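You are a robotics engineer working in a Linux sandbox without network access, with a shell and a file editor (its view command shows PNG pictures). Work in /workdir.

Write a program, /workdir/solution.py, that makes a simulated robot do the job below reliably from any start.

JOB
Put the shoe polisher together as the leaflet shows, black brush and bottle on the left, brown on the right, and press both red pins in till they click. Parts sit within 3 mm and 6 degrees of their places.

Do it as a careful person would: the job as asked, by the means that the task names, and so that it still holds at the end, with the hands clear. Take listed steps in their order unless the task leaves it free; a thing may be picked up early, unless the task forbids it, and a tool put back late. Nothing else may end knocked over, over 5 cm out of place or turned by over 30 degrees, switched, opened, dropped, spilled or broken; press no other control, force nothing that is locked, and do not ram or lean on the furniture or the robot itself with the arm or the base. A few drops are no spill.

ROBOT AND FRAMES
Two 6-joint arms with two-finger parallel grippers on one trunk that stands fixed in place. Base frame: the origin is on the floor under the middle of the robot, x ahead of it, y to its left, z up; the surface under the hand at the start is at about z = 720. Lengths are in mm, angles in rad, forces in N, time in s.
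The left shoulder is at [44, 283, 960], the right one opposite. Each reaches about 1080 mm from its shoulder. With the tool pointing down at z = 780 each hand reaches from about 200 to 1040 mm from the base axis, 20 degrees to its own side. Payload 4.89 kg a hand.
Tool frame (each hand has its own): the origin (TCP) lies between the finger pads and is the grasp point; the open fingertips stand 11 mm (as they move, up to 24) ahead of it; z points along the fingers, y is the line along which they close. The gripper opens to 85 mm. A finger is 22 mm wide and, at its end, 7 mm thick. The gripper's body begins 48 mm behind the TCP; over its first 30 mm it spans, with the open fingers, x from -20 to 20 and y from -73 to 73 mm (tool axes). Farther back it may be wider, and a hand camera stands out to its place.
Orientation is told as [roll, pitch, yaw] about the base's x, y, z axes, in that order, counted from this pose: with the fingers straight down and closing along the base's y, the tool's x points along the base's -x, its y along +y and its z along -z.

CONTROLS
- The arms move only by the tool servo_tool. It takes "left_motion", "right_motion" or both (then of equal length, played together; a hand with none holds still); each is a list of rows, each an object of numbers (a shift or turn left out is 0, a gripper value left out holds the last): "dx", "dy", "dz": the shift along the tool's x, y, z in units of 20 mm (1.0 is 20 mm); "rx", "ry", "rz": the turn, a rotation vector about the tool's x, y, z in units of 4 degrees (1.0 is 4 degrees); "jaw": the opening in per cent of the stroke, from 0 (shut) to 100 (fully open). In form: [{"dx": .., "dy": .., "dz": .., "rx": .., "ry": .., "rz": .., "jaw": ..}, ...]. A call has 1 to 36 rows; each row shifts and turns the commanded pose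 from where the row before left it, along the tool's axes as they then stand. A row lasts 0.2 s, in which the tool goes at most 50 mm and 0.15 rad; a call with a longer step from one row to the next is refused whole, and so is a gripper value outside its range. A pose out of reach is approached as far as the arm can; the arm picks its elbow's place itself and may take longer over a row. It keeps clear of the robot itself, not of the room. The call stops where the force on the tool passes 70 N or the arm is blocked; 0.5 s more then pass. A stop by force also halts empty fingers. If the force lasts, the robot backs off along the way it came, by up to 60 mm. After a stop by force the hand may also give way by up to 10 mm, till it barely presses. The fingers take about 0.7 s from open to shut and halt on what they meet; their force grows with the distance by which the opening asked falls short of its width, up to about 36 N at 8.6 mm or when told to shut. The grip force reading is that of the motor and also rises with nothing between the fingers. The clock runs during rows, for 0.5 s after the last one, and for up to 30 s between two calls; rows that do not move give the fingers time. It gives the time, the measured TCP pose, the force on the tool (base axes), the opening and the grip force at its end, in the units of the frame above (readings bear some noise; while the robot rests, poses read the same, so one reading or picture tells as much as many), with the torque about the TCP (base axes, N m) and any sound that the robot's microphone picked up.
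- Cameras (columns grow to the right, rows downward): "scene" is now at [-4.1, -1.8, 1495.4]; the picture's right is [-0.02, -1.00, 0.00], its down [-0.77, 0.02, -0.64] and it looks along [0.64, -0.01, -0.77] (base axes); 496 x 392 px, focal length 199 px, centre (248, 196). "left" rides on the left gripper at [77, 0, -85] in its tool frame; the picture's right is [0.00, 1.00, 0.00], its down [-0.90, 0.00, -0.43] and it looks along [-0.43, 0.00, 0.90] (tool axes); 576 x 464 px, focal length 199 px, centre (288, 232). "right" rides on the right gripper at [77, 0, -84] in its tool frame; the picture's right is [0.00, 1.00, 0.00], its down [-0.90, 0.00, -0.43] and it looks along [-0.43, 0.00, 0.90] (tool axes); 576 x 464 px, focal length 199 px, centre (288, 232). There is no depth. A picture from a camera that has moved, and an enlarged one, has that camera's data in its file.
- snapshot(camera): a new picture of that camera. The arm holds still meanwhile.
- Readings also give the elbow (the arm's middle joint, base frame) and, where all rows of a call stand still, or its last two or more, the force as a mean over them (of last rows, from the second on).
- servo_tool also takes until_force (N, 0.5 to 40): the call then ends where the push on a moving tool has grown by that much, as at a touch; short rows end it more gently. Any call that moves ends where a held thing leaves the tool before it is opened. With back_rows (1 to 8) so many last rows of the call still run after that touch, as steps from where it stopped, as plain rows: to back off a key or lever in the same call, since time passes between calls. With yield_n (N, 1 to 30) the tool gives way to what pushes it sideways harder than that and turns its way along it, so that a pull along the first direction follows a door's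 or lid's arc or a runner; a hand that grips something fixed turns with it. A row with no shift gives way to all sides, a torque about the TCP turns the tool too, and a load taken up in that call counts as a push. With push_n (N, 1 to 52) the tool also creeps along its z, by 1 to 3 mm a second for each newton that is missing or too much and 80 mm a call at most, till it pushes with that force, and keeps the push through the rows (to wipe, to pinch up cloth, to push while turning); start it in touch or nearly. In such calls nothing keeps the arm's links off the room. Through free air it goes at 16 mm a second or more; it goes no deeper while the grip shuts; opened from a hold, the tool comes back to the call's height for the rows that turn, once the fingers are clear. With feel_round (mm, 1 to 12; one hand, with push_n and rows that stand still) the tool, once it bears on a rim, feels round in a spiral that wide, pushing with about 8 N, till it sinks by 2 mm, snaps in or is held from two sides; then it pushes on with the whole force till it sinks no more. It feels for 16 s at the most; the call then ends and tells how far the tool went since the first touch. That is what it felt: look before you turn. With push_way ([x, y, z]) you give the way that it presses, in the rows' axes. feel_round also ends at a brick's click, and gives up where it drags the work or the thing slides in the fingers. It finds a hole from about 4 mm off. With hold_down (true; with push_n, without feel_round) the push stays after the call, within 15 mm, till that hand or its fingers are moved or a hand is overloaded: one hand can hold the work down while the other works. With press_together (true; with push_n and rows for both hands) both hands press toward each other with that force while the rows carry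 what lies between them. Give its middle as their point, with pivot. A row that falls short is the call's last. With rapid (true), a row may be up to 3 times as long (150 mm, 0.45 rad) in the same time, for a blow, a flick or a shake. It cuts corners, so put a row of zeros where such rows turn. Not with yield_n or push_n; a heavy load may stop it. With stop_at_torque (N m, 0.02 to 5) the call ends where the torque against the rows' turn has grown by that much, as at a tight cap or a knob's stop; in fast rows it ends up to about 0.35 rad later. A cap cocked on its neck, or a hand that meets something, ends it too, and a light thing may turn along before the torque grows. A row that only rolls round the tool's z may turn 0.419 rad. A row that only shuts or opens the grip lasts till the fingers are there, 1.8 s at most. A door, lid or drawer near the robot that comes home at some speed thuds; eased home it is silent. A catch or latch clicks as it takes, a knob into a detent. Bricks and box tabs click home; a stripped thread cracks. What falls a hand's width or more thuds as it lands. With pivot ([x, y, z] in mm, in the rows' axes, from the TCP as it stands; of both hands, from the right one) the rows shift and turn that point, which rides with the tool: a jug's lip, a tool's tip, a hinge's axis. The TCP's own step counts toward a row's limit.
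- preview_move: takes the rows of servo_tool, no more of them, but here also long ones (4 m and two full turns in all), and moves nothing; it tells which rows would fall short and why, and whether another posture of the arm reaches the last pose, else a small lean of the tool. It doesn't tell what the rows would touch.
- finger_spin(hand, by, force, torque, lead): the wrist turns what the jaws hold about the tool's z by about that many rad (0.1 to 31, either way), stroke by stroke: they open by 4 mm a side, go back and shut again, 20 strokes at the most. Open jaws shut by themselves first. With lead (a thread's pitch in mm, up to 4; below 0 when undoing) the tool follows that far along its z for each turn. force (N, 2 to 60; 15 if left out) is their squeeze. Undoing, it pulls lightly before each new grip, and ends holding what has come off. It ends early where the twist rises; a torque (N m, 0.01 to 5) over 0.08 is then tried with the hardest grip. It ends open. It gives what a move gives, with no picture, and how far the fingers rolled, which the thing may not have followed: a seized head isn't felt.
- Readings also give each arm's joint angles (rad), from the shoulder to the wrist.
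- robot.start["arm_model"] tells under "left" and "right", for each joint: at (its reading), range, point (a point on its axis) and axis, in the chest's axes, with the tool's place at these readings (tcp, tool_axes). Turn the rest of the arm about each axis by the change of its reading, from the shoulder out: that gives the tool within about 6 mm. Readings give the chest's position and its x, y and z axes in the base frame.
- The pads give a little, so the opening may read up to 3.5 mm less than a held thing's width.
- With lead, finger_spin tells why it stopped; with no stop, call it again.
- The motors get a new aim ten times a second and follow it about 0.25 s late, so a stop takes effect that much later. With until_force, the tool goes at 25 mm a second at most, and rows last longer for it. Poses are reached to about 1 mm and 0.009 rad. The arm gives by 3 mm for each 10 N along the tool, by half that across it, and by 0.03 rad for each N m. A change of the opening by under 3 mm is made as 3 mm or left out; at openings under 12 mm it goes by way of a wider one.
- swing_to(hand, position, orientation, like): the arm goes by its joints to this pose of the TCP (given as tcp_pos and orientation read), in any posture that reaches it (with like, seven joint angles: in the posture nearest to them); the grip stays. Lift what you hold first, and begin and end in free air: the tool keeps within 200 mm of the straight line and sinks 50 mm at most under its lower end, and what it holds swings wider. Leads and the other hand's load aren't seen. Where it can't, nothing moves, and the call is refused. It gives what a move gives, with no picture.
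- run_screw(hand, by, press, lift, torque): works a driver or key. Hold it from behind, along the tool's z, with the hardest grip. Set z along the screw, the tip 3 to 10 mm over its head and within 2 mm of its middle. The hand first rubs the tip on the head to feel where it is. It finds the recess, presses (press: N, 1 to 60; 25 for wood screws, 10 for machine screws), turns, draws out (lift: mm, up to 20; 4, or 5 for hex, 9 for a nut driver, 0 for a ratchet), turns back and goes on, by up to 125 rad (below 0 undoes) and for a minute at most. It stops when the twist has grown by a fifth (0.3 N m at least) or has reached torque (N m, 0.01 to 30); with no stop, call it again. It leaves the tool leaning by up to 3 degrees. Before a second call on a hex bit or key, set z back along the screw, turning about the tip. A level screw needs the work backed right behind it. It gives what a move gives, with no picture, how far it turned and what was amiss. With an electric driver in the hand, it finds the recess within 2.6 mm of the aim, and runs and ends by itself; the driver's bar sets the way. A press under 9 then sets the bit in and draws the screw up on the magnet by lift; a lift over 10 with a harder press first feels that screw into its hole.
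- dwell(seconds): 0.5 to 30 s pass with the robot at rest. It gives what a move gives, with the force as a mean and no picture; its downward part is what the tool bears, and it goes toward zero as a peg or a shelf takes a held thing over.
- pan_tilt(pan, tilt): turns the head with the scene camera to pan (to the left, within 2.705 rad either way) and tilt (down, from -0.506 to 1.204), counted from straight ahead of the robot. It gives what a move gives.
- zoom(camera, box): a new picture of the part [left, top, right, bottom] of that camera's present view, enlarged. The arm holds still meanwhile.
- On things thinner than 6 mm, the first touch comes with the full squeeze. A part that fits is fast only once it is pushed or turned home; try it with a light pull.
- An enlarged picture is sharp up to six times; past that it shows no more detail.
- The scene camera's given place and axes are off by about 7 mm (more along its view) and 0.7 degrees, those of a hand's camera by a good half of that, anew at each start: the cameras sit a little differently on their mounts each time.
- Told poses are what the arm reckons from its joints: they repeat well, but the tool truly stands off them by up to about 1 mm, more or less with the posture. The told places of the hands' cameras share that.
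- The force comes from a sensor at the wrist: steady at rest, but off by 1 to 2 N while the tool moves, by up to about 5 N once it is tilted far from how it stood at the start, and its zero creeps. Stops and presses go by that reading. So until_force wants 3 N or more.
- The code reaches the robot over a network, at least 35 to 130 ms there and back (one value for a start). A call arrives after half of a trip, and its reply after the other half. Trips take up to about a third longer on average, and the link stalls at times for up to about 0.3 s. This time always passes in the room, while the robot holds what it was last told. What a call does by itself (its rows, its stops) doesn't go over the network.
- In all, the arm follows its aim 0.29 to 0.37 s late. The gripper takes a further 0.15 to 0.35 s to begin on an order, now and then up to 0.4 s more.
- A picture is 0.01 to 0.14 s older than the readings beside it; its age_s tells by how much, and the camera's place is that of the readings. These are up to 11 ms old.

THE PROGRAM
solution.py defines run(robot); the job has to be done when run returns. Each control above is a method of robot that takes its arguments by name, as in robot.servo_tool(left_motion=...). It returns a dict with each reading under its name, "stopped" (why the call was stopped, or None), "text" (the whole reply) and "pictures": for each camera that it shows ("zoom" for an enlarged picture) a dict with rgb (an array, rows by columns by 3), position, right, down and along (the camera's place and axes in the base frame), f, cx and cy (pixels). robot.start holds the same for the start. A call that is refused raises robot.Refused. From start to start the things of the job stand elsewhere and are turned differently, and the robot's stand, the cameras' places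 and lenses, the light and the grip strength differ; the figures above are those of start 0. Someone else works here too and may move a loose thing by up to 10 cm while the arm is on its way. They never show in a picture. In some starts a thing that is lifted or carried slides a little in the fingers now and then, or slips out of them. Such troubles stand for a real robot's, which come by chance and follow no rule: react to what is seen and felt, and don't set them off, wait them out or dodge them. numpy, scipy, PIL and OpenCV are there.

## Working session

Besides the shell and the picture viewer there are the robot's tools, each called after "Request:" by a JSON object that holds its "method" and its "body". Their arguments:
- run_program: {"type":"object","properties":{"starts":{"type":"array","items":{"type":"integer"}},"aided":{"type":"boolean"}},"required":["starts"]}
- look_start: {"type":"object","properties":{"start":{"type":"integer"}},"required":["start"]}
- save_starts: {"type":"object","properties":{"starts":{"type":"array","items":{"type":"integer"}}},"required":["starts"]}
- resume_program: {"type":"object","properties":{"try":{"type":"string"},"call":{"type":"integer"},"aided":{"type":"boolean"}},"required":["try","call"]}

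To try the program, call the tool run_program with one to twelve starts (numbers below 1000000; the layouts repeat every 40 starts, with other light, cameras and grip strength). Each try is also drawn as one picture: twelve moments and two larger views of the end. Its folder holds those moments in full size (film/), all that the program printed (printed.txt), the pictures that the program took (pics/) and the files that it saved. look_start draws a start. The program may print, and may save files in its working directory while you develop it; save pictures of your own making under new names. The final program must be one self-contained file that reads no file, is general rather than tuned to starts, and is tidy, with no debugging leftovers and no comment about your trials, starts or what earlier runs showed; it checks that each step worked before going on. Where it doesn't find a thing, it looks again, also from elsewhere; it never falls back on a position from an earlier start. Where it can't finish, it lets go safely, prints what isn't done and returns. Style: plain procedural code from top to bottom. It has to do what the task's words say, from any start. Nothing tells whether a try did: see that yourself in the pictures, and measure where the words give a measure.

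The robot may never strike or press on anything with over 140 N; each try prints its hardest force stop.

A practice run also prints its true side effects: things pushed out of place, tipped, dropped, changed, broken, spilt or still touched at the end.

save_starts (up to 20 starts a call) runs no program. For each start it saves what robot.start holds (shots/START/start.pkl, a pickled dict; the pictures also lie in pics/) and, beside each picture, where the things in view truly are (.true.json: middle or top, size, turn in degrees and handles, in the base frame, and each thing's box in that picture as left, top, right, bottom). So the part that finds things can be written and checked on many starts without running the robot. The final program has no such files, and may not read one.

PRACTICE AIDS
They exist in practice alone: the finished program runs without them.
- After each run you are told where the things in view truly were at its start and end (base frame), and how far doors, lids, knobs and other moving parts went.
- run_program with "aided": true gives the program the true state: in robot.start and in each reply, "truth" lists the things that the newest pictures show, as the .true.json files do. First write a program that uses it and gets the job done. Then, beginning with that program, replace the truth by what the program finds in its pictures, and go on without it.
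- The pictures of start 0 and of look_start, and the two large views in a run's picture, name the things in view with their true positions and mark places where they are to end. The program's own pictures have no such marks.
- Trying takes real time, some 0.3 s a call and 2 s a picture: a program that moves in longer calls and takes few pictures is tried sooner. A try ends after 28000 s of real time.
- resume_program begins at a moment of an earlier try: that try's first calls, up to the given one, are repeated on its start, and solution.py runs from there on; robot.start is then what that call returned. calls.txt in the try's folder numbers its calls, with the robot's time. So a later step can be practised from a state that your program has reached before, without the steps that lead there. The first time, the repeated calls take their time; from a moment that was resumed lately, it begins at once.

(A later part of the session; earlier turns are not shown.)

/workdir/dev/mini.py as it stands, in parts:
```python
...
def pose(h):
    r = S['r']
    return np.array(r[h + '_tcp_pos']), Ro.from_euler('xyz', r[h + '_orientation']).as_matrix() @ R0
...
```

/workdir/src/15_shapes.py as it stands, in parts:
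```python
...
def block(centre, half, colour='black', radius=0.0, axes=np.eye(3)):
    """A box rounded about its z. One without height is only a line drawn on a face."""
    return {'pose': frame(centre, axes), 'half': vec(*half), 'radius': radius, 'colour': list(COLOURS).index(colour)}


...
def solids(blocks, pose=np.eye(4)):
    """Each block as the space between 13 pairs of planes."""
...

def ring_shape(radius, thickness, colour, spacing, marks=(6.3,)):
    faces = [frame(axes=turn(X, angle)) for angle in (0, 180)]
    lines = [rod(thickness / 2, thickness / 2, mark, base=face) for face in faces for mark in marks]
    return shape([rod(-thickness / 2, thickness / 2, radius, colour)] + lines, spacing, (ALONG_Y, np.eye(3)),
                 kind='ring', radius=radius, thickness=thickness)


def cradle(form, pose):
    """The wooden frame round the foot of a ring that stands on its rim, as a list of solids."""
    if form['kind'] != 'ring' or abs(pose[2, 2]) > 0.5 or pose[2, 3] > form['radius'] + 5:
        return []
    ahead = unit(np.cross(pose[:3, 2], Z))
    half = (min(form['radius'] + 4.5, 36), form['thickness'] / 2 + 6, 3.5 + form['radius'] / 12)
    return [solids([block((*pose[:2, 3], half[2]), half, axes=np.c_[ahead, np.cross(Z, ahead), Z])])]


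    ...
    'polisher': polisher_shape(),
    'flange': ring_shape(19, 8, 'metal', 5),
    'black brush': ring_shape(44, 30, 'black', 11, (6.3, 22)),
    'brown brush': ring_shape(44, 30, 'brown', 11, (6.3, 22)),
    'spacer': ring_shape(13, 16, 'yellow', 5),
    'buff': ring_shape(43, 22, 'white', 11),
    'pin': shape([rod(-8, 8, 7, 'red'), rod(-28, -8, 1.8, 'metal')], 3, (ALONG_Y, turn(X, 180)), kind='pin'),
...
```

```bash
cd /workdir; cat src/40_table.py src/50_plan.py
```

```text
# ---------------------------------------------------------------- what is on the table

# In the order of search: what is found is masked out of the pictures for the smaller things after it.
KIT = {'leaflet': 2, 'guard': 2, 'buff': 2, 'black brush': 1, 'brown brush': 1, 'black bottle': 1,
       'brown bottle': 1, 'spacer': 2, 'pin': 2, 'flange': 4, 'post': 2, 'stand': 2}
WORK_AREA = vec(-225, -580), vec(260, 560)
MAT_AREA = vec(-180, -440), vec(165, 440)
BACK_AREA = vec(230, -560), vec(450, 400)

# Where a hand's camera looks from (for the left hand): its place, the tool's yaw, and its lean about x and y.
OUTLOOKS = (((0, 440, 330), -90, -15, 0), ((-30, 300, 350), 0, 0, 0), ((-240, 170, 270), 0, 0, -18),
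            ((50, 110, 310), 0, 0, -20), ((-20, 70, 280), 90, 15, 0), ((20, 150, 260), -150, 0, 0))


def new_thing(name, pose):
    thing = {'name': name, 'form': SHAPES[name], 'pose': pose, 'fitted': False, 'tried': []}
    state['things'].append(thing)
    if not any(np.linalg.norm(group['centre'][0, :2] - pose[:2, 3]) < 15 for group in state['cradles']):
        state['cradles'] += cradle(thing['form'], pose)
    return thing


def forget(thing):
    state['things'] = [other for other in state['things'] if other is not thing]


def known(*left_out):
    """The solids of all things but those named."""
    return [solids(thing['form']['blocks'], thing['pose']) for thing in state['things']
            if not any(thing is other for other in left_out)]


def obstacles(*left_out):
    return join(known(*left_out) + state['cradles'] + [solids([MAT, TABLE])])


def look(camera, point=None, radius=0.0):
    """A picture enlarged round a point, or of all that lies ahead of the fingers."""
    lens = state['lens'][camera]
    size = lens['limit'] + 1
    middle, half = size * (0.5, 0.38), size * 0.38
    if point is not None:
        eye = viewpoint(lens) if camera == 'scene' else tool(camera) @ state['seat'][camera] @ state['mount'][camera]
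        seen = apply(inv(eye), point)
        depth = max(seen[2], 30)
        half = size * np.clip(radius * lens['f'] * np.linalg.norm(seen) / depth ** 2 / size[1], 1 / 12, 0.499)
        middle = project(lens, seen)
    middle = np.clip(middle, half, size - half)
    reply = state['robot'].zoom(camera=camera, box=[float(edge) for edge in (*(middle - half), *(middle + half))])
    view = develop(camera, next(iter(reply['pictures'].values())))
    hands = HANDS if camera == 'scene' else [camera]
    view['screens'] = [solids(gripper_shape(gap(hand)), tool(hand)) for hand in hands]
    return view


def rebase(camera, change):
    """Moves the job's frame as one camera's arm reckons it."""
    state['base'][camera] = state['base'][camera] @ change
    if camera in HANDS:
        state['aim'][camera] = inv(change) @ state['aim'][camera]


def park(hand):
    spot = inv(state['base'][hand]) @ frame((400, SIDE[hand] * 600, 1100), DOWN)
    if np.linalg.norm(state['aim'][hand] - spot) > 10:
        travel(hand, spot)


def use(hand):
    park(HANDS[1 - HANDS.index(hand)])


def find_polisher():
    """Finds the polisher with the head's camera and makes its frame the frame of the job."""
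    for hand in HANDS:
        park(hand)
    for pan, tilt in ((0.0, 0.85), (0.3, 0.8), (-0.3, 0.8), (0.0, 1.05)):
        state['robot'].pan_tilt(pan=pan, tilt=tilt)
        state['lens']['scene'] = develop('scene', state['robot'].snapshot(camera='scene')['pictures']['scene'])
        view = look('scene', np.zeros(3), 480)
        for pose, _ in seek(SHAPES['polisher'], [view], [], (-330, -400), (330, 400)):
            level = frame((*pose[:2, 3], 0), swing(X, unit(pose[:3, 0] * (1, 1, 0))))
            for camera in state['base']:
                rebase(camera, level)
            new_thing('polisher', np.eye(4))
            return True
    return False


def calibrate(hand, views):
    """Fits the polisher's place and the seat of a hand's camera to views from several sides."""
    for span, reaches in ((35, (3,)), (8, (2.5, 2)), (0, (1.5, 1, 0.7, 0.5))):
        pose, support, seat = fit(SHAPES['polisher'], np.eye(4), views, (20, 20, 8, 0.3, 0.3, 3), span=span,
                                  reaches=reaches, mount_doubt=(4, 4, 4, 0.6, 0.6, 0.6))
        rebase(hand, pose)
        state['mount'][hand] = state['mount'][hand] @ seat
    return support > 0.5


def head_views():
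    """Enlarged views of the whole table from the head, with both arms out of the way."""
    for hand in HANDS:
        park(hand)
    return [look('scene', vec(0, across, 20), 200) for across in (0, 330, -350)] + [look('scene', vec(250, -80, 60), 480)]


def calibrate_head(views):
    state['base']['scene'] = state['base']['left'].copy()
    landmarks = shape(SHAPES['polisher']['blocks'] + [block(MAT['pose'][:3, 3] * (1, 1, 0), MAT['half'] * (1, 1, 0))], 14)
    for span, reaches in ((35, (5,)), (0, (5, 3, 2, 1.5))):
        seat = fit(landmarks, np.eye(4), views, np.zeros(6), span=span, reaches=reaches,
                   mount_doubt=(7, 7, 10, 0.8, 0.8, 0.8))[2]
        state['mount']['scene'] = state['mount']['scene'] @ seat


def tour(hand, outlooks, close_ups=None):
    """Takes a wide view from each outlook, and close-ups of the polisher if a list for them is given."""
    use(hand)
    side, views = SIDE[hand], []
    for place, yaw, roll, pitch in outlooks:
        axes = turn(X, side * roll) @ turn(Y, pitch) @ turn(Z, side * yaw) @ DOWN
        pose = frame(vec(*place) * (1, side, 1) - axes @ state['seat'][hand][:3, 3], axes)
        if posture(hand, pose) and travel(hand, pose, opening=85):
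            views.append(look(hand))
            views[-1]['tool'] = state['base'][hand] @ tool(hand)
            if close_ups is not None:
                close_ups.append(look(hand, vec(0, side * 60, 70), 115))
    return views


def add_missing(names, views):
    """Searches the views for those of the named things that aren't all known."""
    for name in names:
        areas = [BACK_AREA] if name == 'leaflet' else [WORK_AREA] if name in ('guard', 'pin') else [MAT_AREA, WORK_AREA]
        for low, high in areas[:1 if SHAPES[name]['kind'] == 'fixture' else 2]:
            missing = KIT[name] - sum(thing['name'] == name for thing in state['things'])
            for pose, _ in seek(SHAPES[name], views, known(), low, high, missing) if missing > 0 else ():
                new_thing(name, pose)


def survey():
    """Calibrates the cameras on the polisher and finds the kit."""
    views = []
    for hand in HANDS:
        close_ups = []
        for outlooks in (OUTLOOKS, [(vec(*place) + (-40, -30, 30), *rest) for place, *rest in OUTLOOKS]):
            wide = tour(hand, outlooks, close_ups)
            if calibrate(hand, close_ups):
                break
        else:
            return False
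        for view in wide:
            view['screens'] = [solids(gripper_shape(85), inv(state['base'][hand]) @ view['tool'])]
        views += wide
    from_head = head_views()
    calibrate_head(from_head)
    add_missing(KIT, views + from_head)
    return True


def search_again(name, near, wider):
    """Looks for a missing thing from the head and from a hand's outlooks; wider takes both hands."""
    hands = sorted(HANDS, key=lambda hand: -SIDE[hand] * near[1])[:1 + wider]
    offset = np.random.default_rng(int(state['reply']['time_s'])).uniform(-40, 40, 3) * (1, 1, 0)
    views = [view for hand in hands
             for view in tour(hand, [(offset + place, *rest) for place, *rest in OUTLOOKS[:5]])]
    add_missing([other for other in KIT if SHAPES[other]['kind'] != 'fixture'], views + head_views())


# ---------------------------------------------------------------- planning

MOST_LEAN = 62
STAND_OFF = 55.0
CRUISE = 100.0


def pinch(point, closing, pointing, width, across, deep, cost):
    """A grip whose point of contact lies `across` from the pads' middle and `deep` behind the fingertips."""
    axes = np.c_[np.cross(closing, pointing), closing, pointing]
    return {'pose': frame(point - axes @ vec(across, 0, fingertip(width) - deep), axes), 'width': width, 'cost': cost}


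def pinches(point, closing, pointing, width, leans, offsets, depths, cost=0.0):
    """Grips that lean about the closing direction; central and deep ones cost least."""
    return [pinch(point, sign * closing, turn(closing, lean) @ pointing, width, across, deep,
                  cost + 0.04 * abs(across) + 0.08 * (max(depths) - deep))
            for sign in (1, -1) for lean in leans for across in offsets for deep in depths]


@lru_cache(maxsize=None)
def grips(name):
    form, centre = SHAPES[name], np.zeros(3)
    if form['kind'] == 'ring' and form['radius'] > 30:
        found = pinches(centre, Z, X, form['thickness'], (0,), (0,), (-16, -21, -26))
    elif form['kind'] == 'ring':
        width = 1.94 * form['radius']
        found = pinches(centre, Y, X, width, (0, 12, -12, 25, -25), (0, 5, -5, 8, -8, 11, -11), (5, 8))
        found += pinches(centre, Y, X, width, (45, -45), (0, 7, -7, 9, -9), (2, 4, 6), 0.5)
        found += pinches(centre, Y, X, width, (90, -90), (0,), (2.5, 6), 0.5)
    elif form['kind'] == 'pin':
        found = pinches(centre, Y, -Z, 14, (35, 45, 55), (5, -5, 7, -7, 8.5, -8.5), (2.5, 3.3, 4, 5))
        found += pinches(centre, Y, -Z, 14, (0, 90, 135), (0, 7, -7), (3, 5), 0.3)
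    elif form['kind'] == 'bottle':
        found = pinches(6 * Z, Y, -Z, 33.5, (0, 20, 35, 50), (0,), (3, 10))
        found += pinches(29 * Z, Y, -Z, 20, (0, 25, 45), (0,), (6,), 1.0)
    else:
        handle, tongue = form['blocks'][-1]['pose'][:3, 3], form['blocks'][-2]['pose'][:3, 3]
        found = pinches(handle, Y, -Z, 36, range(-70, 50, 10), (0, 4, -4, 7, -7, 9, -9), (2, 3.5, 5.5))
        found += pinches(handle, X, -Z, 14, (0, 45, -45), (0,), (-2, 5.5), 0.6)
        found += pinches(tongue, Y, -X, 60, range(-15, 75, 15), (0, 4, -4, 8, -8), (2, 4), 1.0)
    body = solids(form['blocks'])
    return [grip for grip in found if clearance(body, hand_cloud(grip['width'] + 6), grip['pose'], 2) > 0.8]


@lru_cache(maxsize=None)
def hand_cloud(opening):
    """Points on the hand's surface in the tool frame, closer together on the fingers."""
    points = []
    for piece in gripper_shape(opening):
        spacing = 4 if piece['half'][1] < 4 else 9 if piece['pose'][2, 3] > -70 else 16
        points += [solids([piece])['corners'][0], apply(piece['pose'], block_skin(piece, spacing)[:, :3]),
                   apply(piece['pose'], block_edges(piece, spacing)[:, 0])]
    return cloud(np.unique(np.vstack(points).round(2), axis=0))


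def room(hand, poses, opening, group, within=8.0):
    """The least distance of hand and arm from a group of solids; -99 where a pose is out of reach."""
    least = within
    for pose in poses:
        arm = posture(hand, pose)
        if not arm:
            return -99.0
        least = min(clearance(group, hand_cloud(opening), pose, least), distance(group, arm['joints']).min() - 58)
        if least < -1:
            break
    return least


def load_room(form, poses, group, within=8.0):
    return min(clearance(group, form['cloud'], pose, within) for pose in poses)


def backed(pose, length):
    return shifted(pose, -length * pose[:3, 2])


def lean_of(pose):
    return degrees_between(pose[:3, 2], -Z)


def twins(form, pose):
    """The poses in which a shape looks the same."""
    if form['kind'] == 'guard':
        return [pose]
    flips = (0, 180) if form['kind'] == 'ring' else (0,)
    level = pose[:3, :3] @ turn(Z, np.degrees(np.arctan2(-pose[2, 1], -pose[2, 0]))) if abs(pose[2, 2]) < 0.9 else pose[:3, :3]
    return np.array([frame(pose[:3, 3], level @ turn(X, flip) @ turn(Z, spin)) for flip in flips for spin in range(0, 360, 15)])


def stances(places, grip):
    """(cost, the part's pose, the tool's pose) for each way to hold a part so, the most upright first."""
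    tools = np.asarray(places) @ grip['pose']
    leans = np.degrees(np.arccos(np.clip(-tools[:, 2, 2], -1, 1)))
    costs = (leans / 50) ** 2 + 2 * tools[:, 2, 1] ** 2 + 0.05 * tools[:, 0, 0]
    return [(costs[k], places[k], tools[k]) for k in np.argsort(costs) if leans[k] < MOST_LEAN]


def tightness(space):
    return np.inf if space < 0.7 else 0.3 * max(2.5 - space, 0) + 0.04 * (8 - space)


def cheapest(options, judge):
    """The best of options that come sorted by a lower bound of their cost."""
    best = {'cost': np.inf}
    for bound, *option in options:
        if bound + 0.25 >= best['cost']:
            break
        result = judge(*option)
        if result and bound + result['cost'] < best['cost']:
            best = dict(result, cost=bound + result['cost'])
    return best if best['cost'] < np.inf else None


def plan_pick(hand, thing, grip, options, around):
    """Where to take a thing with this grip, and how wide to open for it."""
    everything = join([around, solids(thing['form']['blocks'], thing['pose'])])

    def judge(place, pose):
        closed = room(hand, [pose], grip['width'], around)
        if closed < 0.7 or not posture(hand, shifted(pose, 30 * Z)):
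            return None
        way_in = [backed(pose, length) for length in (0, 7, 16, 30, STAND_OFF)]
        space, opening = max((room(hand, way_in, grip['width'] + extra, everything) + 0.02 * extra, grip['width'] + extra)
                             for extra in (16, 8))
        failures = sum(was == hand and np.linalg.norm(tried[:3, 3] - pose[:3, 3]) < 12 and
                       np.linalg.norm(tried[:3, :3] - pose[:3, :3]) < 0.4 for was, tried in thing['tried'])
        return {'cost': tightness(min(closed, space - 0.3)) + 1.5 * failures, 'from': place, 'pick': pose, 'opening': opening}

    return cheapest(options, judge)


def plan_put(hand, form, goal, grip, options, around):
    """How to bring a part home with this grip and get the fingers away again."""
    everything = join([around, solids(form['blocks'], goal['pose'])])

    def judge(place, pose):
        way_in = [shifted(pose, -goal['way'] * length) for length in np.linspace(0, goal['travel'], 5)]
        closed = room(hand, way_in, grip['width'], around)
        if closed < 0.7 or not posture(hand, shifted(way_in[-1], 25 * Z)):
            return None
        way_out = [backed(pose, length) for length in (0, 7, 16, 30, STAND_OFF)]
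        space, opening = max((room(hand, way_out, grip['width'] + extra, everything) + 0.02 * extra, grip['width'] + extra)
                             for extra in (12, 7, 4.5))
        return {'cost': tightness(min(closed, space + 1)), 'to': place, 'put': pose, 'release': opening}

    return cheapest(options, judge)


def lift_way(thing, *left_out):
    """A direction in which a thing comes free of the others, or None."""
    group = join(known(thing, *left_out))
    for way in [Z] + [unit(Z + slant * turn(Z, angle) @ X) for slant in (0.6, 2) for angle in range(0, 360, 45)]:
        if load_room(thing['form'], [shifted(thing['pose'], way * length) for length in (8, 16, 30, 45)], group) > 0.5:
            return way
        if thing['form']['kind'] == 'ring' and cradle(thing['form'], thing['pose']):
            return None
    return None


def plan(thing, goal, left_out=(), hands=HANDS, only=None):
    """The best hand and grip for taking a thing to its goal, or None."""
    form, lift = thing['form'], lift_way(thing, *left_out)
    loose = [other for other in state['things'] if is_loose(other) and not any(other is out for out in (thing, *left_out))]
    way_in = [shifted(goal['pose'], -goal['way'] * length) for length in np.linspace(0, goal['travel'], 5)]
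    if lift is None or any(load_room(form, way_in, solids(other['form']['blocks'], other['pose'])) < 3 for other in loose):
        return None
    around, sources, targets = obstacles(thing, *left_out), twins(form, thing['pose']), twins(form, goal['pose'])
    options = []
    for grip in only or grips(thing['name']):
        picks, puts = stances(sources, grip), stances(targets, grip)
        for hand in hands if picks and puts else ():
            across = max(-SIDE[hand] * (thing['pose'][1, 3] + goal['pose'][1, 3]), 0) / 300
            options.append((grip['cost'] + across + picks[0][0] + puts[0][0], hand, grip, picks, puts))

    def judge(hand, grip, picks, puts):
        pick = plan_pick(hand, thing, grip, picks, around)
        put = pick and plan_put(hand, form, goal, grip, puts, around)
        return put and {**pick, **put, 'hand': hand, 'grip': grip, 'lift': lift, 'goal': goal,
                        'cost': pick['cost'] - picks[0][0] + put['cost'] - puts[0][0]}

    return cheapest(sorted(options, key=lambda option: option[0]), judge)


def is_loose(thing):
    return not thing['fitted'] and thing['form']['kind'] not in ('fixture', 'polisher')


def route(hand, end, opening, load=None):
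    """Way points from the tool's pose to another that keep the hand and its load off everything."""
    start, group = state['aim'][hand], obstacles(*[load[0]] if load else [])
    home = apply(inv(state['base'][hand]), SHOULDER * (1, SIDE[hand], 1))

    def space(pose):
        least = room(hand, [pose], opening, group, 22)
        return min(least, load_room(load[0]['form'], [pose @ load[1]], group, 22)) if load else least

    def lowest(pose):
        points = hand_cloud(opening)['bunches'].reshape(-1, 3)
        return apply(pose, np.vstack([points, apply(load[1], load[0]['form']['hull'])]) if load else points)[:, 2].min()

    ends = [(pose[:3, 3], max(space(pose), 0)) for pose in (start, end)]
    far = np.linalg.norm(start[:2, 3] - end[:2, 3]) > 130
    rises = [max(CRUISE - lowest(pose), 0) * far for pose in (start, end)]
    ways = [(height, pull) for pull in (0, 70, 140) for height in (0, 40, 80, 130, 190)]
    best = (-np.inf, [end])
    for height, pull in [(None, 0)] * (max(rises) == 0) + ways:
        points = [end]
        if height is not None:
            level = min(start[2, 3] + rises[0], end[2, 3] + rises[1]) + height
            points = [shifted(pose, max(level - pose[2, 3], rise) * Z + pull * unit((home - pose[:3, 3]) * (1, 1, 0)))
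                      for pose, rise in zip((start, end), rises)] + points
        worst = 0.0
        for first, second in zip([start] + points, points):
            for pose in between(hand, first, second, 16):
                wanted = min([20.0] + [near - 1 + 0.1 * max(np.linalg.norm(pose[:3, 3] - spot) - 40, 0) +
                                       0.4 * np.linalg.norm(pose[:2, 3] - spot[:2]) for spot, near in ends])
                worst = min(worst, space(pose) - wanted)
                if worst <= best[0]:
                    break
        if worst > best[0]:
            best = (worst, points)
        if worst > -0.5:
            break
    return best[1]


def travel(hand, end, opening=None, load=None):
    """Goes to a pose by a free way; tells whether it got there."""
    widest = round(max(gap(hand), opening or 0))
    stopped = move(hand, *route(hand, end, widest, load), opening=opening, rest=2)
    miss = inv(end) @ tool(hand)
    return not stopped and np.linalg.norm(miss[:3, 3]) < 4 and np.linalg.norm(log(miss[:3, :3])) < 0.04
```

```bash
cd /workdir; cat src/60_job.py; cat dev/off.py dev/t_plan.py dev/t_world.py dev/dbg.py dev/show.py
```

```text
# ---------------------------------------------------------------- handling

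def goal_at(pose, way, depth, push=10.0, lead=8.0):
    """A place for a part: it goes there along `way`, the last `depth` mm of it inside or onto its seat."""
    return {'pose': pose, 'way': way, 'depth': depth, 'travel': depth + lead, 'push': push}


def misplacement(form, pose, goal):
    """How far a part is from a goal pose, in mm and degrees."""
    if form['kind'] == 'guard':
        angle = np.degrees(np.linalg.norm(log(pose[:3, :3].T @ goal[:3, :3])))
    else:
        angle = degrees_between(pose[:3, 2], goal[:3, 2])
    return np.linalg.norm(pose[:3, 3] - goal[:3, 3]), min(angle, 180 - angle) if form['kind'] == 'ring' else angle


def close_look(hand, thing):
    return look(hand, thing['pose'][:3, 3], 1.25 * thing['form']['size'] + 18)


def side_view(hand, thing, pose):
    """Goes to a place beside and behind a tool pose and looks at a thing from there."""
    around = obstacles()
    places = [shifted(backed(pose, back), pose[:3, 1] * aside + Z * rise)
              for back, rise in ((45, 0), (25, 45), (70, -15)) for aside in (65, -65, 40, -40)]
    for place in sorted(places, key=lambda place: -room(hand, [place], round(gap(hand)), around, 20))[:2]:
        if posture(hand, place) and travel(hand, place):
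            return [close_look(hand, thing)]
    return []


def confirm(thing, views):
    """Updates a thing's pose from close views; tells whether it is there."""
    form, others = thing['form'], known(thing)
    pose, mark = settle(form, thing['pose'], views, others, (3, 3, 3, 5, 5, 5))
    if mark < SURE:
        spot = thing['pose'][:2, 3]
        rivals = [settle(form, thing['pose'], views, others, (6, 6, 4, 6, 6, 6), span=10)]
        rivals += seek(form, views, others, spot - 0.6 * form['size'], spot + 0.6 * form['size']) if not thing['fitted'] else []
        pose, mark = max([(pose, mark + 0.02)] + rivals, key=lambda pair: pair[1])
    if mark > FAIR:
        thing['pose'] = pose
    return mark > FAIR


def take(thing, job):
    """Measures a thing from close by, grips it and lifts it. Returns the plan it went by, with the part's pose in the hand."""
    hand, goal, form = job['hand'], job['goal'], thing['form']
    use(hand)
    if gap(hand) < job['opening'] - 3:
        set_jaw(hand, job['opening'])
    above = backed(job['pick'], STAND_OFF)
    views = side_view(hand, thing, above)
    if not travel(hand, above, job['opening']):
        thing['tried'].append((hand, job['pick']))
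        return None
    if not confirm(thing, views + [close_look(hand, thing)]):
        forget(thing)
        return None
    job = plan(thing, goal, hands=[hand], only=[job['grip']])
    if not job or np.linalg.norm(backed(job['pick'], STAND_OFF) - above) > 25 or abs(job['pick'] - above)[:3, :3].max() > 0.3:
        return None
    pick, width = job['pick'], job['grip']['width']
    thing['tried'].append((hand, pick))
    move(hand, backed(pick, STAND_OFF), opening=job['opening'], rest=2 * (abs(gap(hand) - job['opening']) > 3))
    blocked = move(hand, backed(pick, 8), step=6, until_force=6) or move(hand, pick, step=2.5, until_force=6)
    if np.linalg.norm(tool(hand)[:3, 3] - pick[:3, 3]) < 3 or not blocked:
        set_jaw(hand, 0)
        if abs(gap(hand) - width + 0.5) < 3.2:
            job['held'] = inv(tool(hand)) @ job['from']
            job['held'][1, 3] = inv(job['grip']['pose'])[1, 3]
            job['width'] = gap(hand)
            snagged = move(hand, shifted(state['aim'][hand], 30 * job['lift']), step=5, until_force=20)
            if not snagged and holding(job):
                thing['tried'].pop()
                return job
            move(hand, pick, step=4, until_force=6)
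        set_jaw(hand, job['opening'])
    move(hand, backed(state['aim'][hand], STAND_OFF))
    return None


def holding(job):
    return abs(gap(job['hand']) - job['width']) < 3


def measure_held(thing, job):
    """Finds how the part now sits in the fingers."""
    hand, form = job['hand'], thing['form']
    now = tool(hand)
    thing['pose'] = now @ job['held']
    view = close_look(hand, thing)
    pads = inv(job['held']) @ frame(Z * (fingertip(job['width']) - 6))
    pose, mark = max((settle(form, thing['pose'], [view], known(thing), (3, 0.4, 3, 1.5, 6, 1.5), span, pads)
                      for span in (0, 9)), key=lambda pair: pair[1])
    if mark > 0.4:
        job['held'] = inv(now) @ pose
    return view


def tool_for(thing, job):
    """The tool pose that sets the held part at its goal."""
    place = job['to']
    if thing['form']['kind'] != 'guard':
        rest = place[:3, :3].T @ job['put'][:3, :3] @ job['held'][:3, :3]
        place = place @ frame(axes=exp(Z * np.arctan2(rest[1, 0] - rest[0, 1], rest[0, 0] + rest[1, 1])))
    return place @ inv(job['held'])


def push_home(hand, home, goal):
    """Pushes along the goal's way, gently where contact is due; returns how far short of home the tool stopped."""
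    way, start = goal['way'], state['aim'][hand]
    left, poses = (home[:3, 3] - start[:3, 3]) @ way, []
    lengths = [left]
    while lengths[-1] > -3:
        lengths.append(lengths[-1] - (2 if abs(lengths[-1] - goal['depth']) < 7 or lengths[-1] < 7 else 5))
    play(hand, [shifted(start, way * (left - length)) for length in lengths[1:]], until_force=goal['push'])
    return (home[:3, 3] - tool(hand)[:3, 3]) @ way


def bring_home(thing, job):
    """Carries the held part to its goal and pushes it in; tells whether it went in."""
    hand, goal = job['hand'], job['goal']
    way = goal['way']
    measure_held(thing, job)
    for attempt in range(4):
        ready = shifted(tool_for(thing, job), -way * goal['travel'])
        if not travel(hand, ready, load=(thing, job['held'])) or not holding(job):
            if holding(job):
                continue
            return False
        view = measure_held(thing, job)
        offset = fit(SHAPES['polisher'], np.eye(4), [view], (0.7, 0.7, 0.7, 0, 0, 0), known()[1:], reaches=(1.5, 1, 0.7))[0]
        home = offset @ tool_for(thing, job)
        move(hand, shifted(home, -way * goal['travel']), rest=1)
        short = push_home(hand, home, goal)
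        if goal['depth'] and short > goal['depth'] - 6 and holding(job):
            here = state['aim'][hand]
            play(hand, [here] * 2, push_n=goal['push'], feel_round=4, push_way=[float(v) for v in way @ here[:3, :3]])
            short = push_home(hand, home, goal)
        if not holding(job):
            return False
        if short < max(goal['depth'] - 6, 0) or not goal['depth']:
            thing['pose'] = tool(hand) @ job['held']
            return True
        move(hand, shifted(state['aim'][hand], -way * (goal['travel'] - short)), step=8)
    return False


def let_go(job):
    hand = job['hand']
    set_jaw(hand, job['release'])
    move(hand, backed(state['aim'][hand], 20), step=7)
    move(hand, backed(state['aim'][hand], STAND_OFF - 20), rest=2)


def lay_down(thing, job):
    """Puts a part that wouldn't go in back where it was taken."""
    hand = job['hand']
    travel(hand, shifted(job['pick'], 30 * job['lift']), load=(thing, job['held']))
    move(hand, job['pick'], step=3, until_force=6)
    thing['pose'] = tool(hand) @ job['held']
    let_go(dict(job, release=job['opening']))


def transfer(thing, job):
    """Takes a thing to the goal of a plan; tells whether it was set there."""
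    job = take(thing, job)
    if not job:
        return False
    if bring_home(thing, job):
        let_go(job)
        return job
    if holding(job):
        lay_down(thing, job)
    else:
        print(f"The {thing['name']} slipped out of the fingers.")
        forget(thing)
    return False


def free_places(thing):
    """Poses in which a thing could lie on the mat clear of everything, the roomiest first."""
    form = thing['form']
    lanes = solids([block((0, 0, 60), (75, 300, 60))])
    group = join(known(thing) + state['cradles'] + [lanes])
    found = []
    for x in range(-170, 160, 15):
        for y in range(-420, 421, 30):
            for yaw in range(0, 360, 45 if form['kind'] != 'bottle' else 360):
                pose = frame((x, y, 0), turn(Z, yaw)) @ form['rests'][form['kind'] == 'ring']
                placed = apply(pose, form['hull'])
                if over(MAT, placed[placed[:, 2] < 4] * 1.03).all():
                    space = clearance(group, form['cloud'], pose, 45)
                    if space > 8:
                        found.append((np.linalg.norm(pose[:2, 3] - thing['pose'][:2, 3]) / 40 + x / 15 - space, yaw, pose))
    return sorted(found, key=lambda entry: entry[0])


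def set_aside(thing, goal):
    """Lays a thing down on a free part of the mat, in a way from which it can be taken to its goal later."""
    tested, fallback = [], None
    for _, yaw, pose in free_places(thing):
        if len(tested) > 40 or any(was == yaw and np.linalg.norm(pose - other) < 110 for was, other in tested):
            continue
        tested.append((yaw, pose))
        loose = [other for other in state['things'] if is_loose(other) and other['form']['kind'] == 'guard']
        later = plan(dict(thing, pose=pose, tried=[]), goal, [thing] + loose)
        job = later and plan(thing, goal_at(pose, -Z, 0, 5, 20))
        if job and (not fallback or job['cost'] + later['cost'] < fallback[0]):
            fallback = job['cost'] + later['cost'], job
        if fallback and fallback[0] < 3 + 0.15 * len(tested):
            break
    return fallback and fallback[1]


def next_move(things, goal, goals):
    """The thing to take next and its plan: one of `things` to the goal, or else something out of the way."""
    jobs = []
    for thing in sorted(things, key=lambda thing: np.linalg.norm(thing['pose'][:3, 3] - goal['pose'][:3, 3])):
        job = plan(thing, goal)
        if job and job['cost'] < 3.2:
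            return thing, job
        jobs += [(thing, job)] if job else []
        neighbours = [other for other in state['things'] if is_loose(other) and other is not thing and
                      other['form']['kind'] != 'ring' and
                      min(np.linalg.norm(other['pose'][:2, 3] - pose[:2, 3]) for pose in (thing['pose'], goal['pose'])) < 220]
        neighbours.sort(key=lambda other: np.linalg.norm(other['pose'][:2, 3] - thing['pose'][:2, 3]))
        for group in [[other] for other in neighbours] + [neighbours] * (len(neighbours) > 1):
            freed = plan(thing, goal, group)
            if freed and (not job or freed['cost'] < job['cost'] - 1):
                for other in group:
                    aside = set_aside(other, goals(other))
                    if aside:
                        return other, aside
        if job and job['cost'] < 6:
            return thing, job
        aside = set_aside(thing, goal)
        if aside:
            return thing, aside
    return jobs[0] if jobs else (None, None)


# ---------------------------------------------------------------- the job

def leaflet_steps():
    """The parts in the leaflet's order, each as (name, side, goal)."""
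    steps, reach = [], COLLAR
    for left, right in (('flange',) * 2, ('black brush', 'brown brush'), ('spacer',) * 2, ('buff',) * 2, ('flange',) * 2):
        thickness = SHAPES[left]['thickness']
        for name, side in ((left, 1), (right, -1)):
            pose = frame((0, side * (reach + thickness / 2), SHAFT_HEIGHT), ALONG_Y)
            steps.append((name, side, goal_at(pose, -side * Y, SHAFT_END - reach)))
        reach += thickness
    steps += [('pin', side, goal_at(frame(PIN_HOLE * (1, side, 1) + 18 * Z), -Z, 10, 6, 6)) for side in (1, -1)]
    steps += [(name, side, goal_at(frame(WELL * (1, side, 1) + 19 * Z), -Z, 18))
              for name, side in (('black bottle', 1), ('brown bottle', -1))]
    return steps + [('guard', side, goal_at(frame(SOCKET * (1, side, 1) - 17 * Z + GUARD_MIDDLE), -Z, 17))
                    for side in (1, -1)]


def press_pin(hand, thing, side):
    """Presses a pin that stands in its hole down with the shut fingers; tells whether it clicked."""
    top = PIN_HOLE * (1, side, 1) + 16 * Z
    around = obstacles(thing)
    poses = [frame(top - axes[:, 2] * fingertip(0), axes)
             for axes in (turn(Z, side * yaw) @ DOWN for yaw in (-90, 90, 0, -45, 45))]
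    pose = max(poses, key=lambda pose: room(hand, [pose, backed(pose, 45)], 0, around, 4))
    travel(hand, backed(pose, 45), opening=0)
    state['heard'] = ''
    move(hand, backed(pose, 16))
    move(hand, backed(pose, -14), step=1.5, until_force=35)
    print('pressed', (tool(hand)[:3, 3] - pose[:3, 3]).round(1), state['reply']['text'][-300:])
    move(hand, backed(pose, 45), opening=40, rest=2)
    return 'click' in state['heard']


def fit_part(name, side, goal, steps):
    """Gets one part of this name to its goal, whatever it takes; tells whether it is seen there."""
    def goals(thing):
        return min((step[2] for step in steps if step[0] == thing['name']),
                   key=lambda other: np.linalg.norm(other['pose'][:3, 3] - thing['pose'][:3, 3]))

    searches = 0
    for _ in range(12):
        things = [thing for thing in state['things'] if thing['name'] == name and not thing['fitted']]
        wanted = sum(step[0] == name for step in steps)
        if len(things) < wanted and not any(thing['pose'][1, 3] * side > 0 for thing in things) and searches < 1 or not things:
            if searches == 3:
                return False
            search_again(name, goal['pose'][:3, 3], searches > 0)
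            searches += 1
            continue
        thing, job = next_move(things, goal, goals)
        if not job:
            return False
        job = transfer(thing, job)
        if not job or job['goal'] is not goal:
            continue
        hand, thing['fitted'] = job['hand'], True
        if name == 'pin':
            press_pin(hand, thing, side)
            thing['pose'] = frame(PIN_HOLE * (1, side, 1) + 8 * Z)
        views = [close_look(hand, thing)]
        if confirm(thing, views + side_view(hand, thing, state['aim'][hand])):
            print(name, side, 'off by', np.round(misplacement(thing['form'], thing['pose'], goal['pose']), 1))
        else:
            print(name, side, 'not confirmed')
        return True
    return False


def begin(robot):
    """Starts with the job's frame on the table under the hands, till the polisher is found."""
    start = robot.start
    cameras = HANDS + ('scene',)
    state.clear()
    state.update(robot=robot, reply=start, heard='', things=[], cradles=[],
                 base={camera: frame((700, 0, 729)) for camera in cameras},
                 mount={camera: np.eye(4) for camera in cameras},
                 lens={camera: develop(camera, start['pictures'][camera]) for camera in cameras})
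    state['aim'] = {hand: tool(hand) for hand in HANDS}
    state['seat'] = {hand: inv(tool(hand)) @ viewpoint(state['lens'][hand]) for hand in HANDS}


def run(robot):
    begin(robot)
    if not find_polisher() or not survey():
        print('Not done: the polisher could not be found, so nothing was fitted.')
        return
    steps = leaflet_steps()
    while steps and fit_part(*steps[0], steps):
        steps.pop(0)
    for hand in HANDS:
        park(hand)
    for name, side, _ in steps:
        print(f"Not done: the {name} on the {'left' if side > 0 else 'right'} is not fitted.")
"""Offline helpers: exec the sources and draw overlays."""
import glob, pickle, sys, time
sys.path.insert(0,'/workdir/dev')
from show import montage
for f in sorted(glob.glob('/workdir/src/*.py')): exec(compile(open(f).read(),f,'exec'))
np.set_printoptions(suppress=True,precision=2,linewidth=160)
STARTS=[1,3,4,6,7,8,12,14,15,16,18,19]
def load(s): return pickle.load(open(f'/workdir/runs/009_start{s}/log.pkl','rb'))
def true_machine(L):
    F=np.array([t['centre'] for t in L[0]['truth'] if 'spacer' in t['name']]+[t['centre'] for p in L for t in p['truth'] if 'spacer' in t['name']])
    return vec(np.median(F[:,0])+15,(F[:,1].max()+F[:,1].min())/2,729)
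def overlay(view,items,crop=None):
    im=np.ascontiguousarray(view['rgb'].astype(np.uint8)); allp=[]
    for form,pose,*rest in items:
        e=visible_edges(form,pose,view,rest[0] if rest else [])
        if not len(e): continue
        px=project(view,apply(inv(viewpoint(view))@pose,e[:,0])); allp.append(px)
    k=1
    if crop and allp:
        a=np.vstack(allp); c=(a.max(0)+a.min(0))/2; h=(a.max(0)-a.min(0)).max()*0.65+6; k=crop/2/h
        im=cv2.warpAffine(im,np.array([[k,0,crop/2-k*c[0]],[0,k,crop/2-k*c[1]]]),(crop,crop),flags=cv2.INTER_CUBIC); allp=[(p-c)*k+crop/2 for p in allp]
    elif crop: return np.zeros((crop,crop,3),np.uint8)
    for px in allp:
        for p in px: cv2.circle(im,tuple(np.round(p*8).astype(int).tolist()),9,(255,0,255),-1,cv2.LINE_AA,3)
    return im
NAME={'metal flange':'flange','black brush wheel':'black brush','brown brush wheel':'brown brush','yellow spacer':'spacer','felt buff':'buff','black cream bottle':'black bottle','brown cream bottle':'brown bottle','green splash guard':'guard','red locking pin':'pin'}
def views_of(L,tags):
    V=[]
    for p in L:
        if p['tag'] in tags:
            v=develop(p['hand'],p)
            if p['hand']!='scene': v['screens']=[solids(gripper_shape(p['gap']),inv(state['base'][p['hand']])@frame(p['tcp'],p['R']))]
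            V.append(v)
    return V
"""Plans the whole job on cached worlds."""
exec(open('/workdir/dev/off.py').read())
for s in map(int,sys.argv[1:]):
    W,B=pickle.load(open(f'/workdir/dev/world{s}.pkl','rb')); state.update(base=B,things=[],cradles=[])
    for n,p in W: new_thing(n,p)
    steps=leaflet_steps(); out=f'{s} x{B["left"][0,3]:.0f}:'; T=time.time()
    goals=lambda thing: min((st[2] for st in steps if st[0]==thing['name']),key=lambda o:np.linalg.norm(o['pose'][:3,3]-thing['pose'][:3,3]))
    while steps:
        name,side,goal=steps[0]
        for k in range(4):
            t=time.time(); things=[t for t in state['things'] if t['name']==name and not t['fitted']]
            thing,job=next_move(things,goal,goals) if things else (None,None); t=time.time()-t
            if not job: out+=f' {name[:7]}:NONE({len(things)},{t:.0f}s)'; break
            thing['pose']=job['to']; d=f"{job['hand'][0]}{job['cost']:.1f}"+(f"/{lean_of(job['pick']):.0f}/{lean_of(job['put']):.0f}" if job['cost']>.9 else '')+(f"({t:.0f}s)" if t>2 else '')
            if job['goal'] is goal: thing['fitted']=True; out+=f" {name[:2]}:{d}"; break
            out+=f" [{thing['name']} aside {d} to {job['to'][:2,3]}]"
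        steps.pop(0)
    print(out,f'{time.time()-T:.0f}s',flush=True)
"""Caches perceived worlds of run 009, completed from the truth."""
exec(open('/workdir/dev/off.py').read())
cv2.setNumThreads(1)
CAL=pickle.load(open('/workdir/dev/cal.pkl','rb'))
for s in map(int,sys.argv[1:]):
    L=load(s); M=true_machine(L); state.update(base=CAL[s][0],mount=CAL[s][1],things=[],cradles=[])
    state['base']['scene']=frame(M); state['mount']['scene']=np.eye(4); new_thing('polisher',np.eye(4))
    S=views_of(L,['scene']); calibrate_head(S); add_missing(KIT,views_of(L,['wide'])+S)
    print(s,state['mount']['scene'][:3,3],np.degrees(log(state['mount']['scene'][:3,:3])),{n:c-sum(t['name']==n for t in state['things']) for n,c in KIT.items() if c!=sum(t['name']==n for t in state['things'])})
    pickle.dump(([(t['name'],t['pose']) for t in state['things']],state['base']),open(f'/workdir/dev/world{s}.pkl','wb'))
import pickle
LOG = []
def say(h, label=''):
    r = state['reply']; t = tool(h)
    extra = [l for l in r['text'].split('\n') if not l.startswith(('left', 'right', 'chest', 'head', 'time_s'))]
    print(f"{label:12s} t{r['time_s']} p{np.round(t[:3,3],1)} F{r[h+'_contact_force']} T{r[h+'_torque']} gap {gap(h)} {r[h+'_gripper_force']} {extra}")
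def snap(h, P=None, half=80, tag=''):
    rb = state['robot']
    if P is None: r = rb.snapshot(camera=h)
    else:
        q = apply(inv(tool(h)), P) - vec(77, 0, -85); z = q @ vec(-0.4305, 0, 0.9026)
        u, v = 288 + 199.4 * q[1] / z, 232 + 199.4 * (q @ vec(-0.9026, 0, -0.4305)) / z
        w = half; hh = w * 464 / 576; u = np.clip(u, w, 576 - w); v = np.clip(v, hh, 464 - hh)
        r = rb.zoom(camera=h, box=[float(a) for a in (u - w, v - hh, u + w, v + hh)])
    pic = dict(list(r['pictures'].values())[0]); pic.update(tag=tag, hand=h, truth=r.get('truth'))
    if h != 'scene': t = tool(h); pic.update(tcp=t[:3, 3], R=t[:3, :3], gap=gap(h))
    LOG.append(pic); return r.get('truth')
def tr(name, near, h='scene'):
    T = [t for t in snap(h) if name in t['name']]; LOG.pop()
    if not T: print('   truth', name, 'not seen'); return None
    t = min(T, key=lambda t: np.linalg.norm(np.array(t['centre']) - near)); print('   truth', t['name'], t['centre'], t['yaw'], t['tilt']); return t
def save(): pickle.dump(LOG, open('log.pkl', 'wb'))
def P(p, yaw=0, roll=0, pitch=0): return frame(p, turn(X, roll) @ turn(Y, pitch) @ turn(Z, yaw) @ DOWN)
def tipz(g): return 11 + np.sqrt(57.15**2 - (g/2 - 5.2)**2) - 43.3
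import sys, pickle, numpy as np, cv2
def montage(ims, out, cols=3, scale=1.0, labels=None):
    ims=[cv2.resize(np.ascontiguousarray(i).astype(np.uint8),None,fx=scale,fy=scale,interpolation=cv2.INTER_AREA if scale<1 else cv2.INTER_CUBIC) for i in ims]
    h=max(i.shape[0] for i in ims); w=max(i.shape[1] for i in ims)
    M=np.zeros((h*((len(ims)+cols-1)//cols),w*cols,3),np.uint8)
    for k,i in enumerate(ims):
        if labels: cv2.putText(i,str(labels[k]),(4,16),0,0.55,(255,255,0),1,cv2.LINE_AA)
        M[(k//cols)*h:(k//cols)*h+i.shape[0],(k%cols)*w:(k%cols)*w+i.shape[1]]=i
    cv2.imwrite(out,M[...,::-1])
if __name__=='__main__':
    L=pickle.load(open(sys.argv[1]+'/log.pkl','rb'))
    sel=sys.argv[2].split(',')
    idx=[i for i,p in enumerate(L) if p['tag'] in sel or str(i) in sel]
    montage([L[i]['rgb'] for i in idx],sys.argv[5] if len(sys.argv)>5 else 'v/a.png',int(sys.argv[3]),float(sys.argv[4]),[f"{i} {L[i]['tag']}" for i in idx])
```

```bash
cd /workdir; python3 - <<'E'
import re
p='src/15_shapes.py'; s=open(p).read()
s=s.replace("def ring_shape(radius, thickness, colour, spacing, marks=(6.3,)):","def ring_shape(radius, thickness, colour, spacing, foot, marks=(6.3,)):")
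s=s.replace("kind='ring', radius=radius, thickness=thickness)","kind='ring', radius=radius, thickness=thickness, foot=foot)")
s=s.replace("""    half = (min(form['radius'] + 4.5, 36), form['thickness'] / 2 + 6, 3.5 + form['radius'] / 12)
    return [solids([block((*pose[:2, 3], half[2]), half, axes=np.c_[ahead, np.cross(Z, ahead), Z])])]""",
"""    return [solids([block((*pose[:2, 3], form['foot'][2]), form['foot'], axes=np.c_[ahead, np.cross(Z, ahead), Z])])]""")
s=s.replace("ring_shape(19, 8, 'metal', 5)","ring_shape(19, 8, 'metal', 5, (23, 11, 5))")
s=s.replace("ring_shape(44, 30, 'black', 11, (6.3, 22))","ring_shape(44, 30, 'black', 11, (35, 22, 5), (6.3, 22))")
s=s.replace("ring_shape(44, 30, 'brown', 11, (6.3, 22))","ring_shape(44, 30, 'brown', 11, (35, 22, 5), (6.3, 22))")
s=s.replace("ring_shape(13, 16, 'yellow', 5)","ring_shape(13, 16, 'yellow', 5, (17, 15, 3))")
s=s.replace("ring_shape(43, 22, 'white', 11)","ring_shape(43, 22, 'white', 11, (34, 18, 4))")
open(p,'w').write(s)
p='src/50_plan.py'; s=open(p).read()
s=s.replace("(0, 12, -12, 25, -25), (0, 5, -5, 8, -8, 11, -11), (5, 8))","(0, 7, -7, 14, -14, 25, -25), (0, 5, -5, 8, -8, 9.5, -9.5, 11, -11), (5, 8))")
open(p,'w').write(s)
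E
export OMP_NUM_THREADS=1; (timeout 280 python3 dev/t_plan.py 1 3 4 6 7 8 > v/p1.txt 2>&1 &  timeout 280 python3 dev/t_plan.py 12 14 15 16 18 19 > v/p2.txt 2>&1; wait); cat v/p1.txt v/p2.txt
```

```text
1 x700: fl:l0.6 fl:r0.6 bl:l0.7 br:r0.7 sp:l1.5/2/0(2s) sp:r1.6/0/0(2s) bu:l0.5 bu:r0.5 fl:l1.4/7/7 fl:r1.5/7/7(2s) pi:l2.7/48/45 [brown bottle aside r-0.0 to [-155. -300.]] pi:r2.6/38/55 bl:l-0.1 br:r0.1 [guard aside r2.3/29/25(3s) to [-140.    0.]] gu:l1.5/45/20 gu:r1.5/44/20 16s
3 x650: fl:l0.6 fl:r0.9 bl:l0.7 [guard aside r1.1/23/25 to [-140. -180.]] br:r0.7 sp:l1.7/2/0 spacer:NONE(1,74s) bu:l0.5 bu:r0.5 fl:l1.5/7/7 fl:r1.5/6/7 [pin aside r0.8(7s) to [-170. -420.]] pi:l3.3/45/45(2s) pin:NONE(0,0s) bl:l-0.1 br:r0.1 gu:r2.3/54/10 gu:r1.5/45/20 92s
4 x600: fl:l0.9/0/0 [guard aside r1.7/32/25(4s) to [-140. -180.]] [brown bottle aside r-0.1(4s) to [-155. -390.]] fl:r0.7 [guard aside l1.3/25/25 to [-140.   90.]] bl:l0.7 br:r0.7 sp:l1.6/1/0 spacer:NONE(1,66s) bu:l0.5 bu:r0.5 fl:l1.4/7/7 fl:r1.6/6/7 pi:l2.6/49/45 pi:r3.1/40/55 bl:l-0.0 br:r0.1 gu:l1.5/45/20 gu:r1.5/45/20 84s
6 x649: fl:l0.6 fl:r0.7 bl:l0.7 br:r0.7 sp:l1.6/1/0 spacer:NONE(1,62s) bu:l0.5 bu:r0.5 fl:l1.4/7/7 fl:r1.5/6/7 pi:l2.4/44/45 pin:NONE(0,0s) bl:l-0.0 br:r0.1 [guard aside l1.9/27/25 to [-140.  240.]] gu:l1.5/45/20 gu:r1.7/30/40 71s
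12 x599: fl:l0.6 fl:r0.6 bl:l0.7 br:r0.7 sp:r1.5/1/0(75s) spacer:NONE(1,83s) bu:l0.5 bu:r0.5 fl:l1.6/7/7 fl:r1.3/6/7 [pin aside l1.2/4/0(7s) to [-170.  420.]] pi:l2.5/45/45 [brown bottle aside r-0.1 to [-155. -240.]] pi:r2.7/39/55 bl:l-0.0 br:r0.1 [guard aside r2.1/10/10(5s) to [-140. -240.]] gu:r1.5/45/20(2s) guard:NONE(1,3s) 183s
```

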